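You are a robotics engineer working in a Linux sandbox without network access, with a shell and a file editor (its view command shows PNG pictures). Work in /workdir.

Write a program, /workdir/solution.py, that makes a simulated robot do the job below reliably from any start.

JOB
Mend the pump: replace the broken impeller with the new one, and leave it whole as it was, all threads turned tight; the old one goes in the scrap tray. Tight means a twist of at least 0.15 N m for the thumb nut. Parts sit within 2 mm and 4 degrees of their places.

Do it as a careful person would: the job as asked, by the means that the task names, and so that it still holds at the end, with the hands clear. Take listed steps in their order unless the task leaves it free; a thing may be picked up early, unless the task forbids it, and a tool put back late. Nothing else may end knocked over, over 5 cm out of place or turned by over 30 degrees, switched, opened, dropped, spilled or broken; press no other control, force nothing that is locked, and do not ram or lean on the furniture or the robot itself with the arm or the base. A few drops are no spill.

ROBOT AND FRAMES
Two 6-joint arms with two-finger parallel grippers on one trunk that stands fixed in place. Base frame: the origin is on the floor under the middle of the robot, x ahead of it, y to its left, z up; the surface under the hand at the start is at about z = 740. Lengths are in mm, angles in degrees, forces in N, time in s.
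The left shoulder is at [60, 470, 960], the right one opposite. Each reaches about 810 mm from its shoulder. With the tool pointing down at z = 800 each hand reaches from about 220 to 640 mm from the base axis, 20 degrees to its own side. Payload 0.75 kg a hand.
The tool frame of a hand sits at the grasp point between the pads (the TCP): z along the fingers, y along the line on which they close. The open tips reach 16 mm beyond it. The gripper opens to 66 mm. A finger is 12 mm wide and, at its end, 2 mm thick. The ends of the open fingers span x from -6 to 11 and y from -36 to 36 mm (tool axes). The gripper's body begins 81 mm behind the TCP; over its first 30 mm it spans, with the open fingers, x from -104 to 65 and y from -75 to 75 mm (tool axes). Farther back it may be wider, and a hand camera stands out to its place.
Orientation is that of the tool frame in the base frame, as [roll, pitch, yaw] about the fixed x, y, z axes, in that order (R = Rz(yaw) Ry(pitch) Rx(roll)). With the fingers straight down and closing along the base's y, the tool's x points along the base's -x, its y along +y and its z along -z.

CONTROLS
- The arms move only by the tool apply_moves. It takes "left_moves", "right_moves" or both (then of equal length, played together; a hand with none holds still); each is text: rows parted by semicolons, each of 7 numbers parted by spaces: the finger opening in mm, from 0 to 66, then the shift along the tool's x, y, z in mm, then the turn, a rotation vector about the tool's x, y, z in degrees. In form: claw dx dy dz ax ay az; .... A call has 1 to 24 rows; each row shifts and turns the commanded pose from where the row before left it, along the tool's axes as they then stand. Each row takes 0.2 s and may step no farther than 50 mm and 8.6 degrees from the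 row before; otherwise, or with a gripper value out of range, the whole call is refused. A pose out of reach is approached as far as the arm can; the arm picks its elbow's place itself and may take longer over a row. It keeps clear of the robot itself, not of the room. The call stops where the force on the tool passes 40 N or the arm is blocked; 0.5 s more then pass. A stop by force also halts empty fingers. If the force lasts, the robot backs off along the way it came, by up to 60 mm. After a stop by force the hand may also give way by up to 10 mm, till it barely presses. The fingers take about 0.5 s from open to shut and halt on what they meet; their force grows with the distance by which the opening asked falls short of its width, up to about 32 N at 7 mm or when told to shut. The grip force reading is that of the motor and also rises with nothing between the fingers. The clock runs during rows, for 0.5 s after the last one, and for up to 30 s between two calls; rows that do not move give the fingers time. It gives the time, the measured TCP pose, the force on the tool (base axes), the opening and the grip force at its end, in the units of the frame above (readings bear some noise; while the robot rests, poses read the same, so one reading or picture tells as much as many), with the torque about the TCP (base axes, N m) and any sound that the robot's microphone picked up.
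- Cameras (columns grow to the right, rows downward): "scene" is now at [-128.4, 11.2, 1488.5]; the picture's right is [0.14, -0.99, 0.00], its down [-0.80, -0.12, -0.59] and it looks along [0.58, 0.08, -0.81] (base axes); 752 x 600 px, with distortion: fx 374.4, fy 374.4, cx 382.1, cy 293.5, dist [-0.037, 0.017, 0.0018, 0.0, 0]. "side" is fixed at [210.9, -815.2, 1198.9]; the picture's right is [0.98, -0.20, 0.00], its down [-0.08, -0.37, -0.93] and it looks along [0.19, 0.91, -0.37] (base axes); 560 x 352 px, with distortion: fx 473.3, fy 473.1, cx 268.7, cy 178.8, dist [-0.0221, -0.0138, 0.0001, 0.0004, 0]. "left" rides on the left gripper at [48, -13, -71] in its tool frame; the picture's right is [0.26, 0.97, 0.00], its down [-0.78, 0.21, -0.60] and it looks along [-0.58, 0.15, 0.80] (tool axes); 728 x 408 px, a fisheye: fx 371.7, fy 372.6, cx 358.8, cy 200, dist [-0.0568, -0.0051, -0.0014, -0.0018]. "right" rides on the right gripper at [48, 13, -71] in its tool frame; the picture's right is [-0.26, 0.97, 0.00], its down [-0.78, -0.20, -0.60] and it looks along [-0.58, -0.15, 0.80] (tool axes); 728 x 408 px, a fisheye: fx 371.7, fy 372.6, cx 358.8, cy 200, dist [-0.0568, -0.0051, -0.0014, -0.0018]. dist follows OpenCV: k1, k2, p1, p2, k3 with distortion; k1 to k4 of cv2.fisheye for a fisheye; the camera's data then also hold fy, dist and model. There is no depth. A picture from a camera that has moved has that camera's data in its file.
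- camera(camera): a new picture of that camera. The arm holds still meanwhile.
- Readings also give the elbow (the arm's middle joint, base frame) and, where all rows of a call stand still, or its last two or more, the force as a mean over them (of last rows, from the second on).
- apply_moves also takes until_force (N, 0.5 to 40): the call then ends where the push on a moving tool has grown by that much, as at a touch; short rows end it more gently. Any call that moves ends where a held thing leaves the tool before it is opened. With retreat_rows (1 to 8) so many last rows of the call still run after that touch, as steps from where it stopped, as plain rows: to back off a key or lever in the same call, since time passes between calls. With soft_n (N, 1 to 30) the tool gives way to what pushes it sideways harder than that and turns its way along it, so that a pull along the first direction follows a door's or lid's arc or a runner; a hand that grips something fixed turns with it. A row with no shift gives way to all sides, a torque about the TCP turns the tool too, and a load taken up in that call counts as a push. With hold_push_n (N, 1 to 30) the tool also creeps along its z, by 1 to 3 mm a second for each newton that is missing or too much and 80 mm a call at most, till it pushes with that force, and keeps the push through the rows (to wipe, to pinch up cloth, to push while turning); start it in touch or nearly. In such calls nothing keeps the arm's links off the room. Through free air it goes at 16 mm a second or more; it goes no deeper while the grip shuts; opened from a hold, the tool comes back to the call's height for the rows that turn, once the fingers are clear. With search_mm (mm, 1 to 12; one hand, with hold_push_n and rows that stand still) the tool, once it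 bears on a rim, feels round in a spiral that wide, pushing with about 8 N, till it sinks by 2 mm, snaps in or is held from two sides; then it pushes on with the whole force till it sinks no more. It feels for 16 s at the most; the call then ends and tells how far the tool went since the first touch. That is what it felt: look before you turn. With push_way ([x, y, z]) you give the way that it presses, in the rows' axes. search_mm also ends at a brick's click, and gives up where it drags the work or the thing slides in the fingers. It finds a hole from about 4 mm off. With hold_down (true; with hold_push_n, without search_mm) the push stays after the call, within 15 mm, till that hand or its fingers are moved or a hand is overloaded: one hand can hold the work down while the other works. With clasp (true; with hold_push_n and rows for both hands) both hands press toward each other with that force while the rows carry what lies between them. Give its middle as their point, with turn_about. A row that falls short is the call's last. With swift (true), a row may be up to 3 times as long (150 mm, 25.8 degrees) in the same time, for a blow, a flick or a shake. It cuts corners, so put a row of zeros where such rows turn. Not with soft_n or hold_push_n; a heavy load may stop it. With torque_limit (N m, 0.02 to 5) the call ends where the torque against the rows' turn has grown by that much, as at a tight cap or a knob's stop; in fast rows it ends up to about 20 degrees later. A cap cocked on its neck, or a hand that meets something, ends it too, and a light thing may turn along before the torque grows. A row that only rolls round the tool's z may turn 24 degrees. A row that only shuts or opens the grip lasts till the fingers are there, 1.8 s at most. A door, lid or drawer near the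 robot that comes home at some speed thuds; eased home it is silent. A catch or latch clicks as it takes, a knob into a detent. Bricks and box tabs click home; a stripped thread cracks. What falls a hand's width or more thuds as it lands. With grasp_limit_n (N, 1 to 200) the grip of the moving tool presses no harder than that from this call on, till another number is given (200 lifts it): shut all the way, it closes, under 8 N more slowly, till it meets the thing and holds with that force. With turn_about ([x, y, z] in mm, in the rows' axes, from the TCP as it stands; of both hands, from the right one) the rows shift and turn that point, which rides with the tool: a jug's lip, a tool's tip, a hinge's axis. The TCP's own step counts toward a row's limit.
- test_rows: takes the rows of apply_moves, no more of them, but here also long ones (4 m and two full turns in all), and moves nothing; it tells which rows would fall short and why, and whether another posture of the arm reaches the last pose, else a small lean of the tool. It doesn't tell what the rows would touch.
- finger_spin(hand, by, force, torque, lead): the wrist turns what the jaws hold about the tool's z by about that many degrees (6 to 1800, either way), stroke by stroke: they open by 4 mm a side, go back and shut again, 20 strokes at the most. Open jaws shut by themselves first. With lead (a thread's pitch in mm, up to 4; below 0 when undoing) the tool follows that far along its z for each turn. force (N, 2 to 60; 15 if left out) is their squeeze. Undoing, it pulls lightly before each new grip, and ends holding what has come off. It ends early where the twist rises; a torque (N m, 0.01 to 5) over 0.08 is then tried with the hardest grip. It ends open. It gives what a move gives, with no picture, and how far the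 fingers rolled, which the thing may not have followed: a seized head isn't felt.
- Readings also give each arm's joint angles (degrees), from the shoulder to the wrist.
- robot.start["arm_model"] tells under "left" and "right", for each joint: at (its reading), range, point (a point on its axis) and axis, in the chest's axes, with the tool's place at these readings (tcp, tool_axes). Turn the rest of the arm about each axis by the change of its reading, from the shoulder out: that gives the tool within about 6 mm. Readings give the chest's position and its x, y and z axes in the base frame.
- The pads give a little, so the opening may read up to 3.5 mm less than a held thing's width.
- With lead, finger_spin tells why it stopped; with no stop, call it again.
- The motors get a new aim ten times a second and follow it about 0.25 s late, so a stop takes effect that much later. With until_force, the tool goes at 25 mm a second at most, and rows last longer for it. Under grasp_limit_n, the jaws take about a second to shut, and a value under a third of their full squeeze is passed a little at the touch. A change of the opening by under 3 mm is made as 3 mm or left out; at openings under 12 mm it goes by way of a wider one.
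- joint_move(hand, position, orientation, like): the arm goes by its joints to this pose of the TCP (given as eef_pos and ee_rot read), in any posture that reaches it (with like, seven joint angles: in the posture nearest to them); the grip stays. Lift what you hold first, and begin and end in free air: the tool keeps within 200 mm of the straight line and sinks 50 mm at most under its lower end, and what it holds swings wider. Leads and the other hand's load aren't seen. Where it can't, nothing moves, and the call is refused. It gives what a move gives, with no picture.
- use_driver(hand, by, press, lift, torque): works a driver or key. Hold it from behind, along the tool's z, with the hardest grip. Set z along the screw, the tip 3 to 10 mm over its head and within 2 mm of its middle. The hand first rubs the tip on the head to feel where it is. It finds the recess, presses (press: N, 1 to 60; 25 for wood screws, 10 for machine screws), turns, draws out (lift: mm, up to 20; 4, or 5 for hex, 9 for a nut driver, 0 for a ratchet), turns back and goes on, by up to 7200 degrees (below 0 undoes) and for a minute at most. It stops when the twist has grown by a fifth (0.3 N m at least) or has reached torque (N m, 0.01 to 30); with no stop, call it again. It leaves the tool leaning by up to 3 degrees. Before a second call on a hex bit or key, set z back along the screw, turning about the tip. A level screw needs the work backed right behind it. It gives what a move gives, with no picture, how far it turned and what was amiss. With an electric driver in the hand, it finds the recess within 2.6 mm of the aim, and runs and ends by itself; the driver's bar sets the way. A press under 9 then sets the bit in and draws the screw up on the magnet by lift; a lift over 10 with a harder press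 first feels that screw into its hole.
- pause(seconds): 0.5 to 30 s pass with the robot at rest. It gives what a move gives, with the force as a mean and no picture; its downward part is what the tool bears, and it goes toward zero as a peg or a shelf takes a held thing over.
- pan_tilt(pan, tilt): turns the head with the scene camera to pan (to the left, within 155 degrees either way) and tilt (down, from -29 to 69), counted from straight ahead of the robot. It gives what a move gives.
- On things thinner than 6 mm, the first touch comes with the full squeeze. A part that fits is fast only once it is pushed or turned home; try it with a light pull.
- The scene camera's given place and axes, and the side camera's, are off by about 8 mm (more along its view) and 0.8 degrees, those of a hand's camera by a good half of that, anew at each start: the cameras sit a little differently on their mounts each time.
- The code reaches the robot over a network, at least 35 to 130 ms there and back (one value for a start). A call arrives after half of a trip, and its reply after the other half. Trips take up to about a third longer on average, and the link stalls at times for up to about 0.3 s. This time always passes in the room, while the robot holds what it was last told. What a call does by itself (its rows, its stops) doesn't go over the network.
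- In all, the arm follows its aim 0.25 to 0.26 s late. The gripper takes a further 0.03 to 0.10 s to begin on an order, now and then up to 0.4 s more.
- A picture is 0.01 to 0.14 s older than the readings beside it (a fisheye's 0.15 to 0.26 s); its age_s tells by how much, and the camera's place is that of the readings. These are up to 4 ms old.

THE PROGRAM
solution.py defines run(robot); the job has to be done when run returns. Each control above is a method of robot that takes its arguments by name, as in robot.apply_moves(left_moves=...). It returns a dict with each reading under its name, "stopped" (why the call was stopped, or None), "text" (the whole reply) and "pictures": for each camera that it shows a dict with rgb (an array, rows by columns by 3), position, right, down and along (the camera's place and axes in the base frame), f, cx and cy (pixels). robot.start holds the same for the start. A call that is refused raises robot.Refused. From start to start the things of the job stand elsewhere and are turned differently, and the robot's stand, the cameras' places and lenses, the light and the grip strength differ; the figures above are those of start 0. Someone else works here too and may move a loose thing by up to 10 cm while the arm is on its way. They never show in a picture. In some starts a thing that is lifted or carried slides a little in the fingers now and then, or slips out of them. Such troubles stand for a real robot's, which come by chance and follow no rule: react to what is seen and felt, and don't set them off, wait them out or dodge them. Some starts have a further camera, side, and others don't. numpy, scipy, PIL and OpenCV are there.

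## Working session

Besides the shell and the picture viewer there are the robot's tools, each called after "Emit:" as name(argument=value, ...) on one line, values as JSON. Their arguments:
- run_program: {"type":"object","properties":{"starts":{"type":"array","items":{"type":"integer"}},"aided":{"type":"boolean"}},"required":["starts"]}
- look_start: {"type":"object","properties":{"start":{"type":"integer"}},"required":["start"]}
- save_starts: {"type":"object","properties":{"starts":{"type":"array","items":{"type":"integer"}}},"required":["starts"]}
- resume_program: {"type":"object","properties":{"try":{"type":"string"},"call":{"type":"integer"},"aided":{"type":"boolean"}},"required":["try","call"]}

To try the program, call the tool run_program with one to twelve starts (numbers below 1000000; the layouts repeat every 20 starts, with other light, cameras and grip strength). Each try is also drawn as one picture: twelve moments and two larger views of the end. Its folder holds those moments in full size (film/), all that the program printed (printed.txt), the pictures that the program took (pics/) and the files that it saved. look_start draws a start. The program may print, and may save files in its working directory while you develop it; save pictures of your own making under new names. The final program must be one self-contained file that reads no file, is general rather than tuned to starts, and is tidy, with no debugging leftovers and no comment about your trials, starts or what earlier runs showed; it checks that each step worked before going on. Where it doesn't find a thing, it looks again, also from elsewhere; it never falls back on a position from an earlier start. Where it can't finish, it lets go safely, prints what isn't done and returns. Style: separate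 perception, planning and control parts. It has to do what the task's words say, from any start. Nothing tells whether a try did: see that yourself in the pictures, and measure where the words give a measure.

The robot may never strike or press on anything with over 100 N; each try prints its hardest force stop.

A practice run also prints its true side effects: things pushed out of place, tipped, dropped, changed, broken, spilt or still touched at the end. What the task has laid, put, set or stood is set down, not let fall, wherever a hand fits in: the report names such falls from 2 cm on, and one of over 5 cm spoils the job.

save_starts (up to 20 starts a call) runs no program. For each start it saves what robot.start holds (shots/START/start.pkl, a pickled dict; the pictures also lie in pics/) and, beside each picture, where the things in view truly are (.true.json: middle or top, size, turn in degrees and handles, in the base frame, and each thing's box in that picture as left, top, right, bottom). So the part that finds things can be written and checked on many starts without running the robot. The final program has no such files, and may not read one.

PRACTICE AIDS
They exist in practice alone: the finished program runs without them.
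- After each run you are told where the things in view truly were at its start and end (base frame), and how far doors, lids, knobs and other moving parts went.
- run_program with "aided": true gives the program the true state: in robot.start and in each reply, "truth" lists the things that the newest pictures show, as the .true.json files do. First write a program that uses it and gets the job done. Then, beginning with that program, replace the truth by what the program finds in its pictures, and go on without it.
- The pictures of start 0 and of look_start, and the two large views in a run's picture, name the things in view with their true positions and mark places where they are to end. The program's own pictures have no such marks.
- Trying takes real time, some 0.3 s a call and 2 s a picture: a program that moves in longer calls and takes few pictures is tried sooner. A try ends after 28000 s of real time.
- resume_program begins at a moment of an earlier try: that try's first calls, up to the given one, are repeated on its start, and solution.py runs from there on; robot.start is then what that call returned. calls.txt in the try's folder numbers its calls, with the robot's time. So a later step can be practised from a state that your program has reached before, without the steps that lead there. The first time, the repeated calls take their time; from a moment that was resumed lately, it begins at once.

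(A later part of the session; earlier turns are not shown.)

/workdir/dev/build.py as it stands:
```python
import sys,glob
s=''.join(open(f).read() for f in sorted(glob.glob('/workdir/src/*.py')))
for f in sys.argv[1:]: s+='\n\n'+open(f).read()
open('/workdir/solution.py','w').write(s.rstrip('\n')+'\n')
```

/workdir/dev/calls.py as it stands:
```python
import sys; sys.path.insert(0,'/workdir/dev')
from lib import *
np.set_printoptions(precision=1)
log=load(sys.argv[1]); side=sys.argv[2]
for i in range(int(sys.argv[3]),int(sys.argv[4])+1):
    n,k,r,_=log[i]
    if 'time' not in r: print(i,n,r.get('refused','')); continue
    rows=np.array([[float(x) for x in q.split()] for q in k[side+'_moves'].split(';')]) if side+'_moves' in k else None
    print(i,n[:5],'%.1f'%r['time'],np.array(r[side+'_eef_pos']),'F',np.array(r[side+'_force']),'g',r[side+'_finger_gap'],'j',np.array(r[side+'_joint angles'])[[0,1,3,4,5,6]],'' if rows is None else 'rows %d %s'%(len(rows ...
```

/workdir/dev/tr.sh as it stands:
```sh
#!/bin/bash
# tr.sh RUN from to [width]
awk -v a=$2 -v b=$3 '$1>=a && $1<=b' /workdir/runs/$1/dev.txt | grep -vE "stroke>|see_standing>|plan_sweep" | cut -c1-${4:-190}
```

Emit:
run_program(starts=[305,310,313,314,303,304,306,309,315,316,317,318], aided=true)

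```text
start 305: the program ran to its end; ended at 2595 s after 1942 calls; force stops 0; side effects: none; picture: runs/049_start305/film.png
truly, at the start (base frame, mm): pump motor middle [489.0, -101.0, 784.0], turned -126.0 degrees; pump cover middle [497.0, -110.0, 835.0], turned -126.0 degrees; new impeller middle [352.0, 145.0, 757.0], turned 2.0 degrees; thumb nut middle [531.0, -131.0, 831.0], turned -126.0 degrees; thumb nut middle [499.0, -50.0, 831.0], turned -126.0 degrees; thumb nut middle [443.0, -126.0, 831.0], turned -126.0 degrees; scrap tray top [506.0, -320.0, 744.0], turned 115.0 degrees; brown parts board middle [370.0, 133.0, 749.0], turned -93.0 degrees; scrap tray middle [506.0, -320.0, 755.0], turned -65.0 degrees; brown plug middle [386.0, -518.0, 770.0], turned -90.0 degrees; blue plug middle [424.0, -518.0, 770.0], turned -90.0 degrees; green plug middle [348.0, -518.0, 770.0], turned -90.0 degrees; black plug middle [310.0, -518.0, 770.0], turned -90.0 degrees; pump leaflet middle [709.0, -194.0, 873.0], turned -90.0 degrees; blue work shorts middle [714.0, 186.0, 774.0], its own corners (two of the hem, then the upper outer ends) [[668.0, 196.0, 741.0], [677.0, 67.0, 741.0], [781.0, 68.0, 745.0], [807.0, 216.0, 742.0]], the middle of its top edge [734.0, 110.0, 741.0], 18% lying open; folded work shorts middle [412.0, 437.0, 764.0], turned -89.0 degrees
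truly, at the end (base frame, mm): pump motor middle [477.0, -103.0, 784.0], turned -122.0 degrees; pump cover middle [486.0, -111.0, 835.0], turned -123.0 degrees; new impeller middle [477.0, -103.0, 822.0], turned 44.0 degrees; thumb nut middle [521.0, -131.0, 831.0], turned 39.0 degrees; thumb nut middle [484.0, -51.0, 831.0], turned 106.0 degrees; thumb nut middle [434.0, -131.0, 831.0], turned 56.0 degrees; broken impeller middle [519.0, -304.0, 755.0], turned -86.0 degrees; scrap tray top [506.0, -320.0, 744.0], turned 115.0 degrees; black plug middle [310.0, -518.0, 770.0], turned -90.0 degrees; green plug middle [348.0, -518.0, 770.0], turned -90.0 degrees; folded work shorts middle [412.0, 437.0, 764.0], turned -89.0 degrees; brown plug middle [386.0, -518.0, 770.0], turned -90.0 degrees; blue plug middle [424.0, -518.0, 770.0], turned -90.0 degrees; folded work shorts middle [403.0, 432.0, 748.0], turned -91.0 degrees; scrap tray middle [506.0, -320.0, 755.0], turned -65.0 degrees; brown parts board middle [370.0, 133.0, 749.0], turned -93.0 degrees
Done: find the things.
Done: take off thumb nut 1.
Done: take off thumb nut 2.
Done: take off thumb nut 3.
Done: take off the cover.
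Done: put the broken impeller in the scrap tray.
Mishap: the new impeller is gone.
Done: press the new impeller on.
Done: put the cover on.
The thumb nut holds a twist of 0.15 N m.
Done: screw thumb nut 1 tight.
The thumb nut holds a twist of 0.27 N m.
Done: screw thumb nut 2 tight.
The thumb nut holds a twist of 0.25 N m.
Done: screw thumb nut 3 tight.

start 310: the program ran to its end; ended at 2240 s after 1725 calls; force stops 0; side effects: none; picture: runs/049_start310/film.png
truly, at the start (base frame, mm): pump motor middle [453.0, 27.0, 784.0], turned -101.0 degrees; pump cover middle [464.0, 23.0, 835.0], turned -101.0 degrees; new impeller middle [459.0, 282.0, 757.0], turned -171.0 degrees; thumb nut middle [504.0, 17.0, 831.0], turned -101.0 degrees; thumb nut middle [440.0, 78.0, 831.0], turned -101.0 degrees; thumb nut middle [422.0, -15.0, 831.0], turned -101.0 degrees; scrap tray top [379.0, -179.0, 744.0], turned 121.0 degrees; scrap tray middle [379.0, -179.0, 755.0], turned -59.0 degrees; brown parts board middle [450.0, 240.0, 749.0], turned -90.0 degrees; black plug middle [360.0, -418.0, 770.0], turned -90.0 degrees; green plug middle [398.0, -418.0, 770.0], turned -90.0 degrees; brown plug middle [436.0, -418.0, 770.0], turned -90.0 degrees; blue plug middle [474.0, -418.0, 770.0], turned -90.0 degrees; pump leaflet middle [737.0, -91.0, 873.0], turned -91.0 degrees; folded work shorts middle [462.0, 537.0, 764.0], turned -89.0 degrees
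truly, at the end (base frame, mm): pump motor middle [455.0, 33.0, 784.0], turned -98.0 degrees; pump cover middle [466.0, 29.0, 835.0], turned -97.0 degrees; new impeller middle [455.0, 33.0, 822.0], turned 133.0 degrees; thumb nut middle [506.0, 26.0, 831.0], turned 48.0 degrees; thumb nut middle [439.0, 82.0, 831.0], turned 12.0 degrees; thumb nut middle [427.0, -11.0, 831.0], turned -109.0 degrees; broken impeller middle [382.0, -176.0, 755.0], turned -122.0 degrees; scrap tray top [379.0, -179.0, 744.0], turned 121.0 degrees; black plug middle [360.0, -418.0, 770.0], turned -90.0 degrees; green plug middle [398.0, -418.0, 770.0], turned -90.0 degrees; brown plug middle [436.0, -418.0, 770.0], turned -90.0 degrees; blue plug middle [474.0, -418.0, 770.0], turned -90.0 degrees; folded work shorts middle [462.0, 537.0, 764.0], turned -89.0 degrees; folded work shorts middle [452.0, 532.0, 748.0], turned -91.0 degrees; brown parts board middle [450.0, 240.0, 749.0], turned -90.0 degrees; scrap tray middle [379.0, -179.0, 755.0], turned -59.0 degrees
Done: find the things.
Done: take off thumb nut 1.
Done: take off thumb nut 2.
Done: take off thumb nut 3.
Mishap: the cover does not sit in the fingers.
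Mishap: the left arm stopped: stopped in row 1 (left hand): the held thing left the tool; the commanded pose is now the measured one.
Done: take off the cover.
Done: put the broken impeller in the scrap tray.
Done: press the new impeller on.
Done: put the cover on.
The thumb nut holds a twist of 0.28 N m.
Done: screw thumb nut 1 tight.
The thumb nut holds a twist of 0.38 N m.
Done: screw thumb nut 2 tight.
The thumb nut holds a twist of 0.20 N m.
Done: screw thumb nut 3 tight.

start 313: the program ran to its end; ended at 2125 s after 1615 calls; force stops 0; side effects: none; picture: runs/049_start313/film.png
truly, at the start (base frame, mm): pump motor middle [422.0, 56.0, 784.0], turned -122.0 degrees; pump cover middle [431.0, 48.0, 835.0], turned -122.0 degrees; new impeller middle [513.0, 313.0, 757.0], turned -173.0 degrees; thumb nut middle [466.0, 29.0, 831.0], turned -122.0 degrees; thumb nut middle [428.0, 108.0, 831.0], turned -122.0 degrees; thumb nut middle [378.0, 28.0, 831.0], turned -122.0 degrees; scrap tray top [404.0, -144.0, 744.0], turned 99.0 degrees; scrap tray middle [404.0, -144.0, 755.0], turned -81.0 degrees; brown parts board middle [445.0, 278.0, 749.0], turned -89.0 degrees; black plug middle [360.0, -368.0, 770.0], turned -90.0 degrees; green plug middle [398.0, -368.0, 770.0], turned -90.0 degrees; brown plug middle [436.0, -368.0, 770.0], turned -90.0 degrees; blue plug middle [474.0, -368.0, 770.0], turned -90.0 degrees; pump leaflet middle [742.0, -47.0, 873.0], turned -89.0 degrees
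truly, at the end (base frame, mm): pump motor middle [423.0, 58.0, 784.0], turned -121.0 degrees; pump cover middle [432.0, 50.0, 835.0], turned -121.0 degrees; new impeller middle [423.0, 58.0, 822.0], turned 133.0 degrees; thumb nut middle [467.0, 31.0, 831.0], turned 154.0 degrees; thumb nut middle [429.0, 110.0, 831.0], turned -13.0 degrees; thumb nut middle [380.0, 30.0, 831.0], turned 72.0 degrees; broken impeller middle [404.0, -137.0, 755.0], turned -151.0 degrees; scrap tray top [404.0, -144.0, 744.0], turned 99.0 degrees; black plug middle [360.0, -368.0, 770.0], turned -90.0 degrees; green plug middle [398.0, -368.0, 770.0], turned -90.0 degrees; brown plug middle [436.0, -368.0, 770.0], turned -90.0 degrees; blue plug middle [474.0, -368.0, 770.0], turned -90.0 degrees; brown parts board middle [446.0, 278.0, 749.0], turned -89.0 degrees; folded work shorts middle [462.0, 587.0, 764.0], turned -89.0 degrees; folded work shorts middle [453.0, 582.0, 748.0], turned -91.0 degrees; scrap tray middle [404.0, -144.0, 755.0], turned -81.0 degrees
Done: find the things.
Done: take off thumb nut 1.
Done: take off thumb nut 2.
Done: take off thumb nut 3.
Done: take off the cover.
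Done: put the broken impeller in the scrap tray.
Done: press the new impeller on.
Done: put the cover on.
The thumb nut holds a twist of 0.22 N m.
Done: screw thumb nut 1 tight.
The thumb nut holds a twist of 0.38 N m.
Done: screw thumb nut 2 tight.
The thumb nut holds a twist of 0.33 N m.
Done: screw thumb nut 3 tight.

start 314: the program ran to its end; ended at 2283 s after 1761 calls; force stops 0; side effects: none; picture: runs/049_start314/film.png
truly, at the start (base frame, mm): pump motor middle [431.0, 67.0, 784.0], turned -106.0 degrees; pump cover middle [442.0, 61.0, 835.0], turned -106.0 degrees; new impeller middle [446.0, 300.0, 757.0], turned -141.0 degrees; thumb nut middle [481.0, 52.0, 831.0], turned -106.0 degrees; thumb nut middle [424.0, 118.0, 831.0], turned -106.0 degrees; thumb nut middle [397.0, 28.0, 831.0], turned -106.0 degrees; scrap tray top [475.0, -143.0, 744.0], turned 102.0 degrees; brown parts board middle [405.0, 283.0, 749.0], turned -88.0 degrees; folded work shorts middle [412.0, 587.0, 764.0], turned -89.0 degrees; scrap tray middle [475.0, -143.0, 755.0], turned -78.0 degrees; blue work shorts middle [714.0, 336.0, 774.0], its own corners (two of the hem, then the upper outer ends) [[668.0, 346.0, 741.0], [677.0, 217.0, 741.0], [781.0, 218.0, 745.0], [807.0, 366.0, 742.0]], the middle of its top edge [734.0, 261.0, 741.0], 18% lying open; folded work shorts middle [402.0, 582.0, 748.0], turned -91.0 degrees; black plug middle [310.0, -368.0, 770.0], turned -90.0 degrees; green plug middle [348.0, -368.0, 770.0], turned -90.0 degrees; brown plug middle [386.0, -368.0, 770.0], turned -90.0 degrees
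truly, at the end (base frame, mm): pump motor middle [429.0, 73.0, 784.0], turned -108.0 degrees; pump cover middle [440.0, 67.0, 835.0], turned -107.0 degrees; new impeller middle [429.0, 73.0, 822.0], turned 134.0 degrees; thumb nut middle [479.0, 57.0, 831.0], turned 35.0 degrees; thumb nut middle [423.0, 125.0, 831.0], turned 45.0 degrees; thumb nut middle [394.0, 35.0, 831.0], turned -18.0 degrees; broken impeller middle [474.0, -142.0, 755.0], turned -172.0 degrees; scrap tray top [475.0, -143.0, 744.0], turned 102.0 degrees; black plug middle [310.0, -368.0, 770.0], turned -90.0 degrees; green plug middle [348.0, -368.0, 770.0], turned -90.0 degrees; brown plug middle [386.0, -368.0, 770.0], turned -90.0 degrees; blue plug middle [424.0, -368.0, 770.0], turned -90.0 degrees; brown parts board middle [405.0, 283.0, 749.0], turned -88.0 degrees; folded work shorts middle [412.0, 587.0, 764.0], turned -89.0 degrees; folded work shorts middle [402.0, 582.0, 748.0], turned -91.0 degrees; scrap tray middle [475.0, -143.0, 755.0], turned -78.0 degrees
Done: find the things.
Done: take off thumb nut 1.
Done: take off thumb nut 2.
Done: take off thumb nut 3.
Done: take off the cover.
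Done: put the broken impeller in the scrap tray.
Done: press the new impeller on.
Done: put the cover on.
The thumb nut holds a twist of 0.21 N m.
Done: screw thumb nut 1 tight.
The thumb nut holds a twist of 0.24 N m.
Done: screw thumb nut 2 tight.
The thumb nut holds a twist of 0.28 N m.
Done: screw thumb nut 3 tight.

start 303: the program ran to its end; ended at 1499 s after 1146 calls; force stops 0; side effects: none; picture: runs/049_start303/film.png
truly, at the start (base frame, mm): pump motor middle [418.0, -97.0, 784.0], turned -117.0 degrees; pump cover middle [427.0, -105.0, 835.0], turned -117.0 degrees; new impeller middle [457.0, 161.0, 757.0], turned -102.0 degrees; thumb nut middle [464.0, -121.0, 831.0], turned -117.0 degrees; thumb nut middle [419.0, -45.0, 831.0], turned -117.0 degrees; thumb nut middle [377.0, -130.0, 831.0], turned -117.0 degrees; broken impeller middle [417.0, -96.0, 822.0], turned -117.0 degrees; scrap tray top [333.0, -290.0, 744.0], turned 92.0 degrees; scrap tray middle [333.0, -290.0, 755.0], turned -88.0 degrees; brown parts board middle [400.0, 127.0, 749.0], turned -88.0 degrees; brown plug middle [386.0, -518.0, 770.0], turned -90.0 degrees; green plug middle [348.0, -518.0, 770.0], turned -90.0 degrees; blue plug middle [424.0, -518.0, 770.0], turned -90.0 degrees; black plug middle [310.0, -518.0, 770.0], turned -90.0 degrees; pump leaflet middle [682.0, -180.0, 873.0], turned -89.0 degrees
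truly, at the end (base frame, mm): pump motor middle [416.0, -99.0, 784.0], turned -117.0 degrees; pump cover middle [426.0, -107.0, 835.0], turned -117.0 degrees; new impeller middle [416.0, -99.0, 822.0], turned -134.0 degrees; thumb nut middle [462.0, -123.0, 831.0], turned -146.0 degrees; thumb nut middle [418.0, -47.0, 831.0], turned -24.0 degrees; thumb nut middle [375.0, -131.0, 831.0], turned -24.0 degrees; broken impeller middle [336.0, -286.0, 755.0], turned -131.0 degrees; scrap tray top [333.0, -290.0, 744.0], turned 92.0 degrees; green plug middle [348.0, -518.0, 770.0], turned -90.0 degrees; black plug middle [310.0, -518.0, 770.0], turned -90.0 degrees; brown plug middle [386.0, -518.0, 770.0], turned -90.0 degrees; folded work shorts middle [412.0, 437.0, 764.0], turned -89.0 degrees; blue plug middle [424.0, -518.0, 770.0], turned -90.0 degrees; folded work shorts middle [403.0, 432.0, 748.0], turned -91.0 degrees; scrap tray middle [333.0, -290.0, 755.0], turned -88.0 degrees; brown parts board middle [400.0, 127.0, 749.0], turned -88.0 degrees
Done: find the things.
Done: take off thumb nut 1.
Done: take off thumb nut 2.
Done: take off thumb nut 3.
Done: take off the cover.
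Done: put the broken impeller in the scrap tray.
Done: press the new impeller on.
Done: put the cover on.
The thumb nut holds a twist of 0.27 N m.
Done: screw thumb nut 1 tight.
The thumb nut holds a twist of 0.31 N m.
Done: screw thumb nut 2 tight.
The thumb nut holds a twist of 0.21 N m.
Done: screw thumb nut 3 tight.

start 304: the program ran to its end; ended at 2145 s after 1692 calls; force stops 0; side effects: none; picture: runs/049_start304/film.png
truly, at the start (base frame, mm): pump motor middle [424.0, -44.0, 784.0], turned -77.0 degrees; pump cover middle [436.0, -43.0, 835.0], turned -77.0 degrees; new impeller middle [517.0, 238.0, 757.0], turned -123.0 degrees; thumb nut middle [474.0, -31.0, 831.0], turned -77.0 degrees; thumb nut middle [391.0, -3.0, 831.0], turned -77.0 degrees; thumb nut middle [413.0, -95.0, 831.0], turned -77.0 degrees; scrap tray top [608.0, -259.0, 744.0], turned 60.0 degrees; black plug middle [410.0, -468.0, 770.0], turned -90.0 degrees; green plug middle [448.0, -468.0, 770.0], turned -90.0 degrees; scrap tray middle [608.0, -259.0, 755.0], turned -120.0 degrees; brown plug middle [486.0, -468.0, 770.0], turned -90.0 degrees; brown parts board middle [552.0, 175.0, 749.0], turned -90.0 degrees
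truly, at the end (base frame, mm): pump motor middle [424.0, -44.0, 784.0], turned -79.0 degrees; pump cover middle [436.0, -44.0, 835.0], turned -79.0 degrees; new impeller middle [424.0, -44.0, 822.0], turned -146.0 degrees; thumb nut middle [476.0, -34.0, 831.0], turned -172.0 degrees; thumb nut middle [394.0, -1.0, 831.0], turned 90.0 degrees; thumb nut middle [412.0, -94.0, 831.0], turned 5.0 degrees; broken impeller middle [579.0, -272.0, 755.0], turned -100.0 degrees; scrap tray top [608.0, -259.0, 744.0], turned 60.0 degrees; black plug middle [410.0, -468.0, 770.0], turned -90.0 degrees; green plug middle [448.0, -468.0, 770.0], turned -90.0 degrees; brown plug middle [486.0, -468.0, 770.0], turned -90.0 degrees; blue plug middle [524.0, -468.0, 770.0], turned -90.0 degrees; folded work shorts middle [512.0, 487.0, 764.0], turned -89.0 degrees; folded work shorts middle [503.0, 482.0, 748.0], turned -91.0 degrees; scrap tray middle [608.0, -259.0, 755.0], turned -120.0 degrees; brown parts board middle [552.0, 175.0, 749.0], turned -90.0 degrees
Done: find the things.
Done: take off thumb nut 1.
Done: take off thumb nut 2.
Done: take off thumb nut 3.
Done: take off the cover.
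Done: put the broken impeller in the scrap tray.
Done: press the new impeller on.
Done: put the cover on.
The thumb nut holds a twist of 0.21 N m.
Done: screw thumb nut 1 tight.
The thumb nut holds a twist of 0.22 N m.
Done: screw thumb nut 2 tight.
The thumb nut holds a twist of 0.21 N m.
Done: screw thumb nut 3 tight.

start 306: the program ran to its end; ended at 1579 s after 1174 calls; force stops 0; side effects: none; picture: runs/049_start306/film.png
truly, at the start (base frame, mm): pump motor middle [369.0, 68.0, 784.0], turned -72.0 degrees; pump cover middle [381.0, 69.0, 835.0], turned -72.0 degrees; new impeller middle [507.0, 336.0, 757.0], turned -36.0 degrees; thumb nut middle [418.0, 84.0, 831.0], turned -72.0 degrees; thumb nut middle [333.0, 105.0, 831.0], turned -72.0 degrees; thumb nut middle [363.0, 16.0, 831.0], turned -72.0 degrees; broken impeller middle [368.0, 68.0, 822.0], turned -72.0 degrees; scrap tray top [427.0, -126.0, 744.0], turned 91.0 degrees; scrap tray middle [427.0, -126.0, 755.0], turned -89.0 degrees; brown parts board middle [450.0, 290.0, 749.0], turned -90.0 degrees; black plug middle [360.0, -368.0, 770.0], turned -90.0 degrees; green plug middle [398.0, -368.0, 770.0], turned -90.0 degrees; brown plug middle [436.0, -368.0, 770.0], turned -90.0 degrees; blue plug middle [474.0, -368.0, 770.0], turned -90.0 degrees; pump leaflet middle [723.0, -38.0, 873.0], turned -92.0 degrees
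truly, at the end (base frame, mm): pump motor middle [366.0, 71.0, 784.0], turned -72.0 degrees; pump cover middle [378.0, 73.0, 835.0], turned -72.0 degrees; new impeller middle [366.0, 71.0, 822.0], turned -143.0 degrees; thumb nut middle [415.0, 87.0, 831.0], turned -9.0 degrees; thumb nut middle [331.0, 110.0, 831.0], turned 17.0 degrees; thumb nut middle [359.0, 20.0, 831.0], turned 22.0 degrees; broken impeller middle [427.0, -125.0, 755.0], turned -92.0 degrees; scrap tray top [427.0, -126.0, 744.0], turned 91.0 degrees; black plug middle [360.0, -368.0, 770.0], turned -90.0 degrees; green plug middle [398.0, -368.0, 770.0], turned -90.0 degrees; brown plug middle [436.0, -368.0, 770.0], turned -90.0 degrees; blue plug middle [474.0, -368.0, 770.0], turned -90.0 degrees; brown parts board middle [450.0, 290.0, 749.0], turned -90.0 degrees; folded work shorts middle [462.0, 587.0, 764.0], turned -89.0 degrees; folded work shorts middle [452.0, 582.0, 748.0], turned -91.0 degrees; scrap tray middle [427.0, -126.0, 755.0], turned -89.0 degrees
Done: find the things.
Done: take off thumb nut 1.
Done: take off thumb nut 2.
Done: take off thumb nut 3.
Done: take off the cover.
Done: put the broken impeller in the scrap tray.
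Done: press the new impeller on.
Done: put the cover on.
The thumb nut holds a twist of 0.37 N m.
Done: screw thumb nut 1 tight.
The thumb nut holds a twist of 0.32 N m.
Done: screw thumb nut 2 tight.
The thumb nut holds a twist of 0.43 N m.
Done: screw thumb nut 3 tight.

start 309: the program ran to its end; ended at 1468 s after 1110 calls; force stops 0; side effects: none; picture: runs/049_start309/film.png
truly, at the start (base frame, mm): pump motor middle [387.0, -74.0, 784.0], turned -99.0 degrees; pump cover middle [399.0, -78.0, 835.0], turned -99.0 degrees; new impeller middle [453.0, 178.0, 757.0], turned -101.0 degrees; thumb nut middle [438.0, -82.0, 831.0], turned -99.0 degrees; thumb nut middle [373.0, -24.0, 831.0], turned -99.0 degrees; thumb nut middle [358.0, -117.0, 831.0], turned -99.0 degrees; broken impeller middle [386.0, -73.0, 822.0], turned -99.0 degrees; scrap tray top [503.0, -265.0, 744.0], turned 76.0 degrees; scrap tray middle [503.0, -265.0, 755.0], turned -104.0 degrees; brown parts board middle [450.0, 140.0, 749.0], turned -90.0 degrees; pump leaflet middle [715.0, -207.0, 873.0], turned -88.0 degrees; black plug middle [360.0, -518.0, 770.0], turned -90.0 degrees; green plug middle [398.0, -518.0, 770.0], turned -90.0 degrees; brown plug middle [436.0, -518.0, 770.0], turned -90.0 degrees; blue plug middle [474.0, -518.0, 770.0], turned -90.0 degrees
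truly, at the end (base frame, mm): pump motor middle [386.0, -76.0, 784.0], turned -99.0 degrees; pump cover middle [397.0, -80.0, 835.0], turned -99.0 degrees; new impeller middle [386.0, -76.0, 822.0], turned -149.0 degrees; thumb nut middle [437.0, -84.0, 831.0], turned 123.0 degrees; thumb nut middle [371.0, -26.0, 831.0], turned -147.0 degrees; thumb nut middle [357.0, -119.0, 831.0], turned 75.0 degrees; broken impeller middle [506.0, -261.0, 755.0], turned -125.0 degrees; scrap tray top [503.0, -265.0, 744.0], turned 76.0 degrees; black plug middle [360.0, -518.0, 770.0], turned -90.0 degrees; green plug middle [398.0, -518.0, 770.0], turned -90.0 degrees; brown plug middle [436.0, -518.0, 770.0], turned -90.0 degrees; folded work shorts middle [462.0, 437.0, 764.0], turned -89.0 degrees; blue plug middle [474.0, -518.0, 770.0], turned -90.0 degrees; folded work shorts middle [453.0, 432.0, 748.0], turned -91.0 degrees; scrap tray middle [503.0, -265.0, 755.0], turned -104.0 degrees; brown parts board middle [450.0, 140.0, 749.0], turned -90.0 degrees
Done: find the things.
Done: take off thumb nut 1.
Done: take off thumb nut 2.
Done: take off thumb nut 3.
Done: take off the cover.
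Done: put the broken impeller in the scrap tray.
Done: press the new impeller on.
Done: put the cover on.
The thumb nut holds a twist of 0.25 N m.
Done: screw thumb nut 1 tight.
Mishap: the thumb nut is gone.
The thumb nut holds a twist of 0.20 N m.
Done: screw thumb nut 2 tight.
The thumb nut holds a twist of 0.33 N m.
Done: screw thumb nut 3 tight.

start 315: the program ran to its end; ended at 2205 s after 1717 calls; force stops 0; side effects: none; picture: runs/049_start315/film.png
truly, at the start (base frame, mm): pump motor middle [441.0, 20.0, 784.0], turned -58.0 degrees; pump cover middle [452.0, 24.0, 835.0], turned -58.0 degrees; new impeller middle [420.0, 258.0, 757.0], turned 88.0 degrees; thumb nut middle [485.0, 47.0, 831.0], turned -58.0 degrees; thumb nut middle [397.0, 48.0, 831.0], turned -58.0 degrees; thumb nut middle [447.0, -32.0, 831.0], turned -58.0 degrees; scrap tray top [531.0, -216.0, 744.0], turned 116.0 degrees; brown parts board middle [450.0, 240.0, 749.0], turned -90.0 degrees; scrap tray middle [531.0, -216.0, 755.0], turned -64.0 degrees; black plug middle [360.0, -418.0, 770.0], turned -90.0 degrees; green plug middle [398.0, -418.0, 770.0], turned -90.0 degrees; brown plug middle [436.0, -418.0, 770.0], turned -90.0 degrees; blue plug middle [474.0, -418.0, 770.0], turned -90.0 degrees
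truly, at the end (base frame, mm): pump motor middle [443.0, 27.0, 784.0], turned -57.0 degrees; pump cover middle [454.0, 31.0, 835.0], turned -58.0 degrees; new impeller middle [443.0, 27.0, 822.0], turned 42.0 degrees; thumb nut middle [486.0, 55.0, 831.0], turned -137.0 degrees; thumb nut middle [399.0, 55.0, 831.0], turned 10.0 degrees; thumb nut middle [450.0, -25.0, 831.0], turned 117.0 degrees; broken impeller middle [530.0, -214.0, 755.0], turned -106.0 degrees; scrap tray top [531.0, -216.0, 744.0], turned 116.0 degrees; black plug middle [360.0, -418.0, 770.0], turned -90.0 degrees; green plug middle [398.0, -418.0, 770.0], turned -90.0 degrees; brown plug middle [436.0, -418.0, 770.0], turned -90.0 degrees; blue plug middle [474.0, -418.0, 770.0], turned -90.0 degrees; folded work shorts middle [462.0, 537.0, 764.0], turned -89.0 degrees; folded work shorts middle [452.0, 532.0, 748.0], turned -91.0 degrees; brown parts board middle [450.0, 240.0, 749.0], turned -90.0 degrees; scrap tray middle [531.0, -216.0, 755.0], turned -64.0 degrees
Done: find the things.
Done: take off thumb nut 1.
Done: take off thumb nut 2.
Done: take off thumb nut 3.
Done: take off the cover.
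Done: put the broken impeller in the scrap tray.
Done: press the new impeller on.
Done: put the cover on.
The thumb nut holds a twist of 0.32 N m.
Done: screw thumb nut 1 tight.
The thumb nut holds a twist of 0.25 N m.
Done: screw thumb nut 2 tight.
The thumb nut holds a twist of 0.23 N m.
Done: screw thumb nut 3 tight.

start 316: the program ran to its end; ended at 1573 s after 1164 calls; force stops 0; side effects: none; picture: runs/049_start316/film.png
truly, at the start (base frame, mm): pump motor middle [414.0, -89.0, 784.0], turned -77.0 degrees; pump cover middle [426.0, -89.0, 835.0], turned -77.0 degrees; new impeller middle [480.0, 167.0, 757.0], turned -12.0 degrees; thumb nut middle [465.0, -77.0, 831.0], turned -77.0 degrees; thumb nut middle [382.0, -48.0, 831.0], turned -77.0 degrees; thumb nut middle [403.0, -140.0, 831.0], turned -77.0 degrees; scrap tray top [376.0, -299.0, 744.0], turned 101.0 degrees; brown parts board middle [451.0, 136.0, 749.0], turned -91.0 degrees; scrap tray middle [376.0, -299.0, 755.0], turned -79.0 degrees; pump leaflet middle [666.0, -208.0, 873.0], turned -87.0 degrees; black plug middle [360.0, -518.0, 770.0], turned -90.0 degrees; green plug middle [398.0, -518.0, 770.0], turned -90.0 degrees
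truly, at the end (base frame, mm): pump motor middle [413.0, -91.0, 784.0], turned -76.0 degrees; pump cover middle [425.0, -90.0, 835.0], turned -76.0 degrees; new impeller middle [413.0, -91.0, 822.0], turned 48.0 degrees; thumb nut middle [463.0, -78.0, 831.0], turned 61.0 degrees; thumb nut middle [380.0, -50.0, 831.0], turned 86.0 degrees; thumb nut middle [403.0, -142.0, 831.0], turned 22.0 degrees; broken impeller middle [374.0, -296.0, 755.0], turned -91.0 degrees; scrap tray top [376.0, -299.0, 744.0], turned 101.0 degrees; black plug middle [360.0, -518.0, 770.0], turned -90.0 degrees; green plug middle [398.0, -518.0, 770.0], turned -90.0 degrees; brown plug middle [436.0, -518.0, 770.0], turned -90.0 degrees; scrap tray middle [376.0, -299.0, 755.0], turned -79.0 degrees; folded work shorts middle [462.0, 437.0, 764.0], turned -89.0 degrees; blue plug middle [474.0, -518.0, 770.0], turned -90.0 degrees; folded work shorts middle [453.0, 432.0, 748.0], turned -91.0 degrees; brown parts board middle [451.0, 136.0, 749.0], turned -91.0 degrees
Done: find the things.
Done: take off thumb nut 1.
Done: take off thumb nut 2.
Done: take off thumb nut 3.
Done: take off the cover.
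Done: put the broken impeller in the scrap tray.
Done: press the new impeller on.
Done: put the cover on.
The thumb nut holds a twist of 0.32 N m.
Done: screw thumb nut 1 tight.
The thumb nut holds a twist of 0.29 N m.
Done: screw thumb nut 2 tight.
Mishap: the thumb nut seems to stand too high.
The thumb nut holds a twist of 0.35 N m.
Done: screw thumb nut 3 tight.

start 317: the program ran to its end; ended at 1852 s after 1506 calls; force stops 0; side effects: none; picture: runs/049_start317/film.png
truly, at the start (base frame, mm): pump motor middle [356.0, -40.0, 784.0], turned -58.0 degrees; pump cover middle [368.0, -35.0, 835.0], turned -58.0 degrees; new impeller middle [428.0, 222.0, 757.0], turned -15.0 degrees; thumb nut middle [401.0, -12.0, 831.0], turned -58.0 degrees; thumb nut middle [313.0, -11.0, 831.0], turned -58.0 degrees; thumb nut middle [363.0, -91.0, 831.0], turned -58.0 degrees; broken impeller middle [355.0, -39.0, 822.0], turned -58.0 degrees; scrap tray top [434.0, -239.0, 744.0], turned 95.0 degrees; brown parts board middle [391.0, 181.0, 749.0], turned -91.0 degrees; scrap tray middle [434.0, -239.0, 755.0], turned -85.0 degrees; black plug middle [310.0, -468.0, 770.0], turned -90.0 degrees; green plug middle [348.0, -468.0, 770.0], turned -90.0 degrees; brown plug middle [386.0, -468.0, 770.0], turned -90.0 degrees; blue plug middle [424.0, -468.0, 770.0], turned -90.0 degrees; pump leaflet middle [714.0, -147.0, 873.0], turned -89.0 degrees
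truly, at the end (base frame, mm): pump motor middle [356.0, -39.0, 784.0], turned -60.0 degrees; pump cover middle [368.0, -35.0, 835.0], turned -60.0 degrees; new impeller middle [356.0, -39.0, 822.0], turned -62.0 degrees; thumb nut middle [402.0, -13.0, 831.0], turned 47.0 degrees; thumb nut middle [314.0, -9.0, 831.0], turned 76.0 degrees; thumb nut middle [361.0, -91.0, 831.0], turned 3.0 degrees; broken impeller middle [431.0, -236.0, 755.0], turned -81.0 degrees; scrap tray top [434.0, -238.0, 744.0], turned 95.0 degrees; green plug middle [348.0, -468.0, 770.0], turned -90.0 degrees; black plug middle [310.0, -468.0, 770.0], turned -90.0 degrees; brown plug middle [386.0, -468.0, 770.0], turned -90.0 degrees; blue plug middle [424.0, -468.0, 770.0], turned -90.0 degrees; folded work shorts middle [412.0, 487.0, 764.0], turned -89.0 degrees; folded work shorts middle [403.0, 482.0, 748.0], turned -91.0 degrees; scrap tray middle [434.0, -238.0, 755.0], turned -85.0 degrees; brown parts board middle [391.0, 181.0, 749.0], turned -90.0 degrees
Done: find the things.
Done: take off thumb nut 1.
Done: take off thumb nut 2.
Done: take off thumb nut 3.
Done: take off the cover.
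Done: put the broken impeller in the scrap tray.
Done: press the new impeller on.
Done: put the cover on.
The thumb nut holds a twist of 0.30 N m.
Done: screw thumb nut 1 tight.
The thumb nut holds a twist of 0.22 N m.
Done: screw thumb nut 2 tight.
The thumb nut holds a twist of 0.38 N m.
Done: screw thumb nut 3 tight.

start 318: the program ran to its end; ended at 1625 s after 1267 calls; force stops 0; side effects: none; picture: runs/049_start318/film.png
truly, at the start (base frame, mm): pump motor middle [386.0, 67.0, 784.0], turned -104.0 degrees; pump cover middle [397.0, 62.0, 835.0], turned -104.0 degrees; new impeller middle [457.0, 346.0, 757.0], turned -71.0 degrees; thumb nut middle [436.0, 54.0, 831.0], turned -104.0 degrees; thumb nut middle [376.0, 118.0, 831.0], turned -104.0 degrees; thumb nut middle [353.0, 27.0, 831.0], turned -104.0 degrees; broken impeller middle [385.0, 68.0, 822.0], turned -104.0 degrees; scrap tray top [328.0, -151.0, 744.0], turned 85.0 degrees; scrap tray middle [328.0, -151.0, 755.0], turned -95.0 degrees; green plug middle [348.0, -368.0, 770.0], turned -90.0 degrees; brown parts board middle [399.0, 286.0, 749.0], turned -90.0 degrees; black plug middle [310.0, -368.0, 770.0], turned -90.0 degrees; brown plug middle [386.0, -368.0, 770.0], turned -90.0 degrees; blue plug middle [424.0, -368.0, 770.0], turned -90.0 degrees; pump leaflet middle [706.0, -34.0, 873.0], turned -87.0 degrees
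truly, at the end (base frame, mm): pump motor middle [384.0, 72.0, 784.0], turned -105.0 degrees; pump cover middle [395.0, 66.0, 835.0], turned -105.0 degrees; new impeller middle [384.0, 72.0, 822.0], turned -143.0 degrees; thumb nut middle [434.0, 58.0, 831.0], turned 10.0 degrees; thumb nut middle [375.0, 123.0, 831.0], turned -22.0 degrees; thumb nut middle [350.0, 32.0, 831.0], turned -169.0 degrees; broken impeller middle [327.0, -149.0, 755.0], turned -144.0 degrees; scrap tray top [328.0, -151.0, 744.0], turned 85.0 degrees; green plug middle [348.0, -368.0, 770.0], turned -90.0 degrees; black plug middle [310.0, -368.0, 770.0], turned -90.0 degrees; brown plug middle [386.0, -368.0, 770.0], turned -90.0 degrees; blue plug middle [424.0, -368.0, 770.0], turned -90.0 degrees; brown parts board middle [399.0, 286.0, 749.0], turned -90.0 degrees; folded work shorts middle [412.0, 587.0, 764.0], turned -89.0 degrees; folded work shorts middle [403.0, 582.0, 748.0], turned -91.0 degrees; scrap tray middle [328.0, -151.0, 755.0], turned -95.0 degrees
Done: find the things.
Done: take off thumb nut 1.
Done: take off thumb nut 2.
Done: take off thumb nut 3.
Done: take off the cover.
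Done: put the broken impeller in the scrap tray.
Done: press the new impeller on.
Done: put the cover on.
The thumb nut holds a twist of 0.39 N m.
Done: screw thumb nut 1 tight.
The thumb nut holds a twist of 0.22 N m.
Done: screw thumb nut 2 tight.
The thumb nut holds a twist of 0.23 N m.
Done: screw thumb nut 3 tight.
```

```bash
cd /workdir; cp dev/final_047.py solution.py; python3 dev/turns.py 049
```

```text
tart303 l-0 z836.0->831.0 turn  +41 | l-0 z836.0->831.0 turn  +39 | l0 z836.0->831.0 turn  +40
tart304 l10 z836.0->831.0 turn  +39 | l1 z836.0->831.0 turn  +43 | l1 z836.0->831.0 turn  +58
tart305 l3 z836.0->831.0 turn  +59 | l10 z836.0->831.0 turn  +42 | l1 z836.0->831.0 turn  +42
tart306 l-1 z836.0->831.0 turn  +40 | l-1 z836.0->831.0 turn  +40 | l-1 z836.0->831.0 turn  +41
tart309 l0 z836.0->831.0 turn  +54 | l0 z836.0->831.0 turn  +56 | l-1 z836.0->831.0 turn  +55
tart310 l15 z836.0->831.0 turn  +40 | l1 z836.0->831.0 turn  +40 | l4 z836.0->831.0 turn  +39
tart313 l12 z836.0->831.0 turn  +39 | l-3 z836.0->831.0 turn  +57 | l4 z836.0->831.0 turn  +43
tart314 l8 z836.0->831.0 turn  +41 | l-1 z836.0->831.0 turn  +57 | l-1 z836.0->831.0 turn  +42
tart315 l9 z836.0->831.0 turn  +37 | l1 z836.0->831.0 turn  +44 | l5 z836.0->831.0 turn  +41
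tart316 l-1 z836.0->831.0 turn  +39 | l-1 z836.0->831.0 turn  +40 | l1 z836.0->831.0 turn  +47
tart317 l0 z836.0->831.0 turn  +62 | l1 z836.0->831.0 turn  +46 | l0 z836.0->831.0 turn  +46
tart318 l-3 z836.0->831.0 turn  +41 | l1 z836.0->831.0 turn  +57 | l-1 z836.0->831.0 turn  +55
```

```bash
cd /workdir; grep "try_twist" runs/049_start305/dev.txt | head -24 | cut -c1-120; n=$(grep "does not sit" runs/049_start310/dev.txt | head -1 | awk '{print $1}'); dev/tr.sh 049_start310 $((n-20)) $((n+45)) 170; python3 dev/calls.py 049_start310 left $((n-5)) $((n+5)) | cut -c1-200
```

```text
1419 1858   try_twist> 0.26 lean 6 p [ 530.8 -134.4  844.9] F [7.7 5.5 6.8] tw -0.39 gap 22.4
1422 1864   try_twist> 0.21 lean 6 p [ 528.7 -133.8  843.5] F [ 1.4 -1.5  1.2] tw -0.33 gap 22.4
1425 1870   try_twist> 0.19 lean 6 p [ 526.9 -133.3  842.9] F [-9.6 -7.  -0.3] tw -0.39 gap 22.4
1440 1890   try_twist> 0.23 lean 6 p [ 528.9 -134.2  843.3] F [-8.7 -7.2 -0.9] tw -0.36 gap 22.4
1443 1896   try_twist> 0.23 lean 6 p [ 527.3 -133.6  842.6] F [-1.5 -1.7  0.3] tw -0.37 gap 22.4
1446 1901   try_twist> 0.17 lean 6 p [ 529.7 -133.9  842.5] F [9.  5.9 4.3] tw -0.33 gap 22.4
1467 1928   try_twist> 0.24 lean 6 p [ 525.6 -133.7  841.6] F [-6.4 -4.7 -0.2] tw -0.35 gap 22.0
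1480 1944   try_twist> 0.24 lean 6 p [ 529.6 -134.9  843.9] F [7.5 5.2 5.8] tw -0.35 gap 22.2
1483 1950   try_twist> 0.15 lean 6 p [ 529.6 -134.8  844.4] F [-6.5 -6.6  0.1] tw -0.34 gap 22.4
1787 2368   try_twist> 0.29 lean 14 p [488.7 -51.8 842.2] F [-1.7 -2.6  1.5] tw -0.47 gap 22.4
1790 2373   try_twist> 0.27 lean 14 p [488.  -52.1 841. ] F [-6.9 -7.5  0.5] tw -0.52 gap 22.4
1803 2390   try_twist> 0.30 lean 14 p [487.4 -51.6 841.5] F [-0.2 -1.2 -0.5] tw -0.54 gap 22.4
1922 2567   try_twist> 0.25 lean 0 p [ 437.  -131.8  844.5] F [-0.3 -1.8  0.5] tw -0.36 gap 22.4
1925 2573   try_twist> 0.37 lean 0 p [ 436.3 -132.1  843.5] F [-1.9 -3.9 -0.5] tw -0.41 gap 22.4
1928 2578   try_twist> 0.32 lean 0 p [ 435.9 -132.2  843.5] F [-5.1 -5.6  0.2] tw -0.42 gap 22.4
 893 1123   survey> pump (447.8 35.1 740.0 y-99.6 t0.0) board (446.8 244.1 740.0 y-89.8 t0.0) true [450, 240, 749] y-90 t0 tray (381.5 -174.9 740.0 y-59.2 t0.0) true [379
 893 1123   take cover left h-48 l5 c5.0 r0.0
 896 1130    see_pump> 0.74/460 d [ 0.6  1.1  0.4  0.1 -0.1  0.3] (448.8 34.3 740.4 y-99.3 t0.1) true [454, 29, 784] y-99 t0
 899 1133    settle> n1 [-1.4  0.4 -4.6] reach 580
 901 1134    see_pump> 0.71/424 d [ 0.3  0.2  0.1 -0.  -0.   0. ] (448.4 34.3 740.1 y-99.4 t0.0) true [454, 29, 784] y-99 t0
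 901 1134    sight_mounted> cover [ 0.  -0.   0.1  0.  -0.  -0.1] true [465, 25, 835] y-99 t0
 904 1138    settle> n1 [-0.7  0.1 -0.3] reach 576
 906 1140    grip> p [447.   35.5 854.3] F [ 5.9 -8.7  5.5] tw -0.08 gap 33.3
 910 1144    see_held> 0.23/193 d [ 21.1  21.1   3.4  38.4 -33.5   9.9] (465.6 11.1 857.3 y-101.7 t50.8) true [436, 30, 840] y-107 t16
 910 1144  recover ***** the cover does not sit in the fingers
 912 1148   !! stopped in row 1 (left hand): the held thing left the tool; the comman
 912 1148  recover ***** the left arm stopped: stopped in row 1 (left hand): the held thing left the tool; the commanded pose is now the measured one
 915 1151   grip> p [449.2  34.  905.3] F [  9.7 -10.7   0.8] tw -0.07 gap 29.9
 919 1156   grip> p [ 324.7 -396.2 1013.5] F [ 1.8  0.6 -0.6] tw -0.06 gap 46.4
 919 1156   find_lost cover
 923 1159    sight_loose> True cover at (448.4 34.5 808.0 y-99.4 t0.0) -> (427.2 40.1 809.8 y-107.0 t16.0) true [436, 30, 840] y-107 t16
 923 1159  remove ===== cover
 927 1172   survey> pump (448.4 34.5 740.0 y-99.4 t0.0) board (446.7 244.1 740.0 y-89.8 t0.0) true [450, 240, 749] y-90 t0 tray (382.7 -175.7 740.0 y-58.8 t0.0) true [379
 931 1179   sight_loose> True cover at (427.2 40.1 809.8 y-107.0 t16.0) -> (427.8 39.5 809.4 y-107.0 t16.2) true [436, 30, 840] y-107 t16
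 931 1179   take cover left h-50 l0 c0.0 r0.0
 936 1187    settle> n1 [-0.7  0.  -0. ] reach 531
 938 1188    sight_loose> True cover at (427.8 39.5 809.4 y-107.0 t16.2) -> (426.5 40.9 809.6 y-107.2 t16.3) true [436, 30, 840] y-107 t16
 941 1191    settle> n1 [-0.7  0.1 -0.1] reach 524
 943 1193    grip> p [412.6  42.9 854.3] F [-2.8  4.3  0. ] tw -0.06 gap 33.7
 947 1198    see_held> 0.81/253 d [ 0.4  0.   0.3  0.   0.  -0. ] (426.0 42.6 851.1 y-107.0 t16.1) true [435, 31, 881] y-107 t16
 947 1198   take> True p [412.5  44.6 895.5] F [ 0.6 -1.3 -4.3] tw -0.08 gap 33.7
 947 1198   set_down cover (516.0 222.0 746.0 y0.0 t0.0)
 952 1204    see_held> 0.89/254 d [ 0.   0.1  0.1  0.1 -0.   0.1] (517.1 225.7 774.9 y-85.0 t0.2) true [538, 219, 803] y-85 t0
 954 1206    let_go p [516.4 225.5 792.4] F [-3.5  1.2  6.4] tw -0.11 gap 33.7
905 apply 1138.6 [449.6  26.  865.2] F [-10.5  10.2  -0.4] g 54.4 j [48.3 51.2 46.   1.2 76.5  2.9] rows 1 [-1.3  0.5 -4.4  0.  -0.4  0.5]  
906 apply 1139.8 [450.4  25.2 865.6] F [ 5.9 -8.7  5.5] g 33.3 j [48.2 51.3 45.8  1.4 76.3  2.9] rows 2 [0. 0. 0. 0. 0. 0.]  
907 apply 1142.1 [449.5  26.7 885.4] F [ 0.5 -2.3 -4.3] g 33.3 j [48.3 50.5 43.5  1.3 79.8  2.8] rows 9 [ -6.9   0.2 -39.2   0.1  -1.    0.2]  
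908 apply 1143.2 [449.9  26.1 909.9] F [-3.7  3.5 -2.6] g 34.7 j [48.2 50.2 39.4  1.4 84.   2.8] rows 2 [ -1.3  -0.8 -16.1  -0.    0.3   0.1]  
909 pause 1144.3 [449.8  25.7 911.6] F [-4.7  3.9 -4.1] g 0.0 j [48.2 50.2 39.   1.5 84.3  2.8]   
910 camera 
911 pause 1147.0 [450.3  25.7 912.2] F [-2.3  3.6 -2.8] g 0.0 j [48.2 50.2 39.   1.5 84.3  2.8]   
912 apply 1148.1 [451.3  25.3 912.7] F [ 4.8 -4.5  1.3] g 0.0 j [48.2 50.2 38.9  1.3 84.2  2.8] rows 1 [1.9 0.6 4.9 0.1 0.8 0. ]  stopped in row 1 (left hand): 
913 pause 1149.2 [450.9  25.1 912.6] F [ 3.  -2.5  0.5] g 0.0 j [48.2 50.2 38.9  1.5 84.1  2.8]   
914 apply 1150.0 [450.7  24.9 913.6] F [ 0.  -1.2 -3.5] g 0.0 j [48.2 50.2 38.8  1.6 84.3  2.8] rows 1 [ -4.4   2.  -15.3   0.2  -1.7  -0.1]  
915 apply 1151.1 [452.1  24.2 916.8] F [  9.7 -10.7   0.8] g 29.9 j [48.1 49.9 38.6  1.6 84.   2.8] rows 2 [0. 0. 0. 0. 0. 0.]  
```

```bash
cd /workdir; python3 dev/build.py; cmp solution.py dev/final_047.py && echo same
```

```text
same
```

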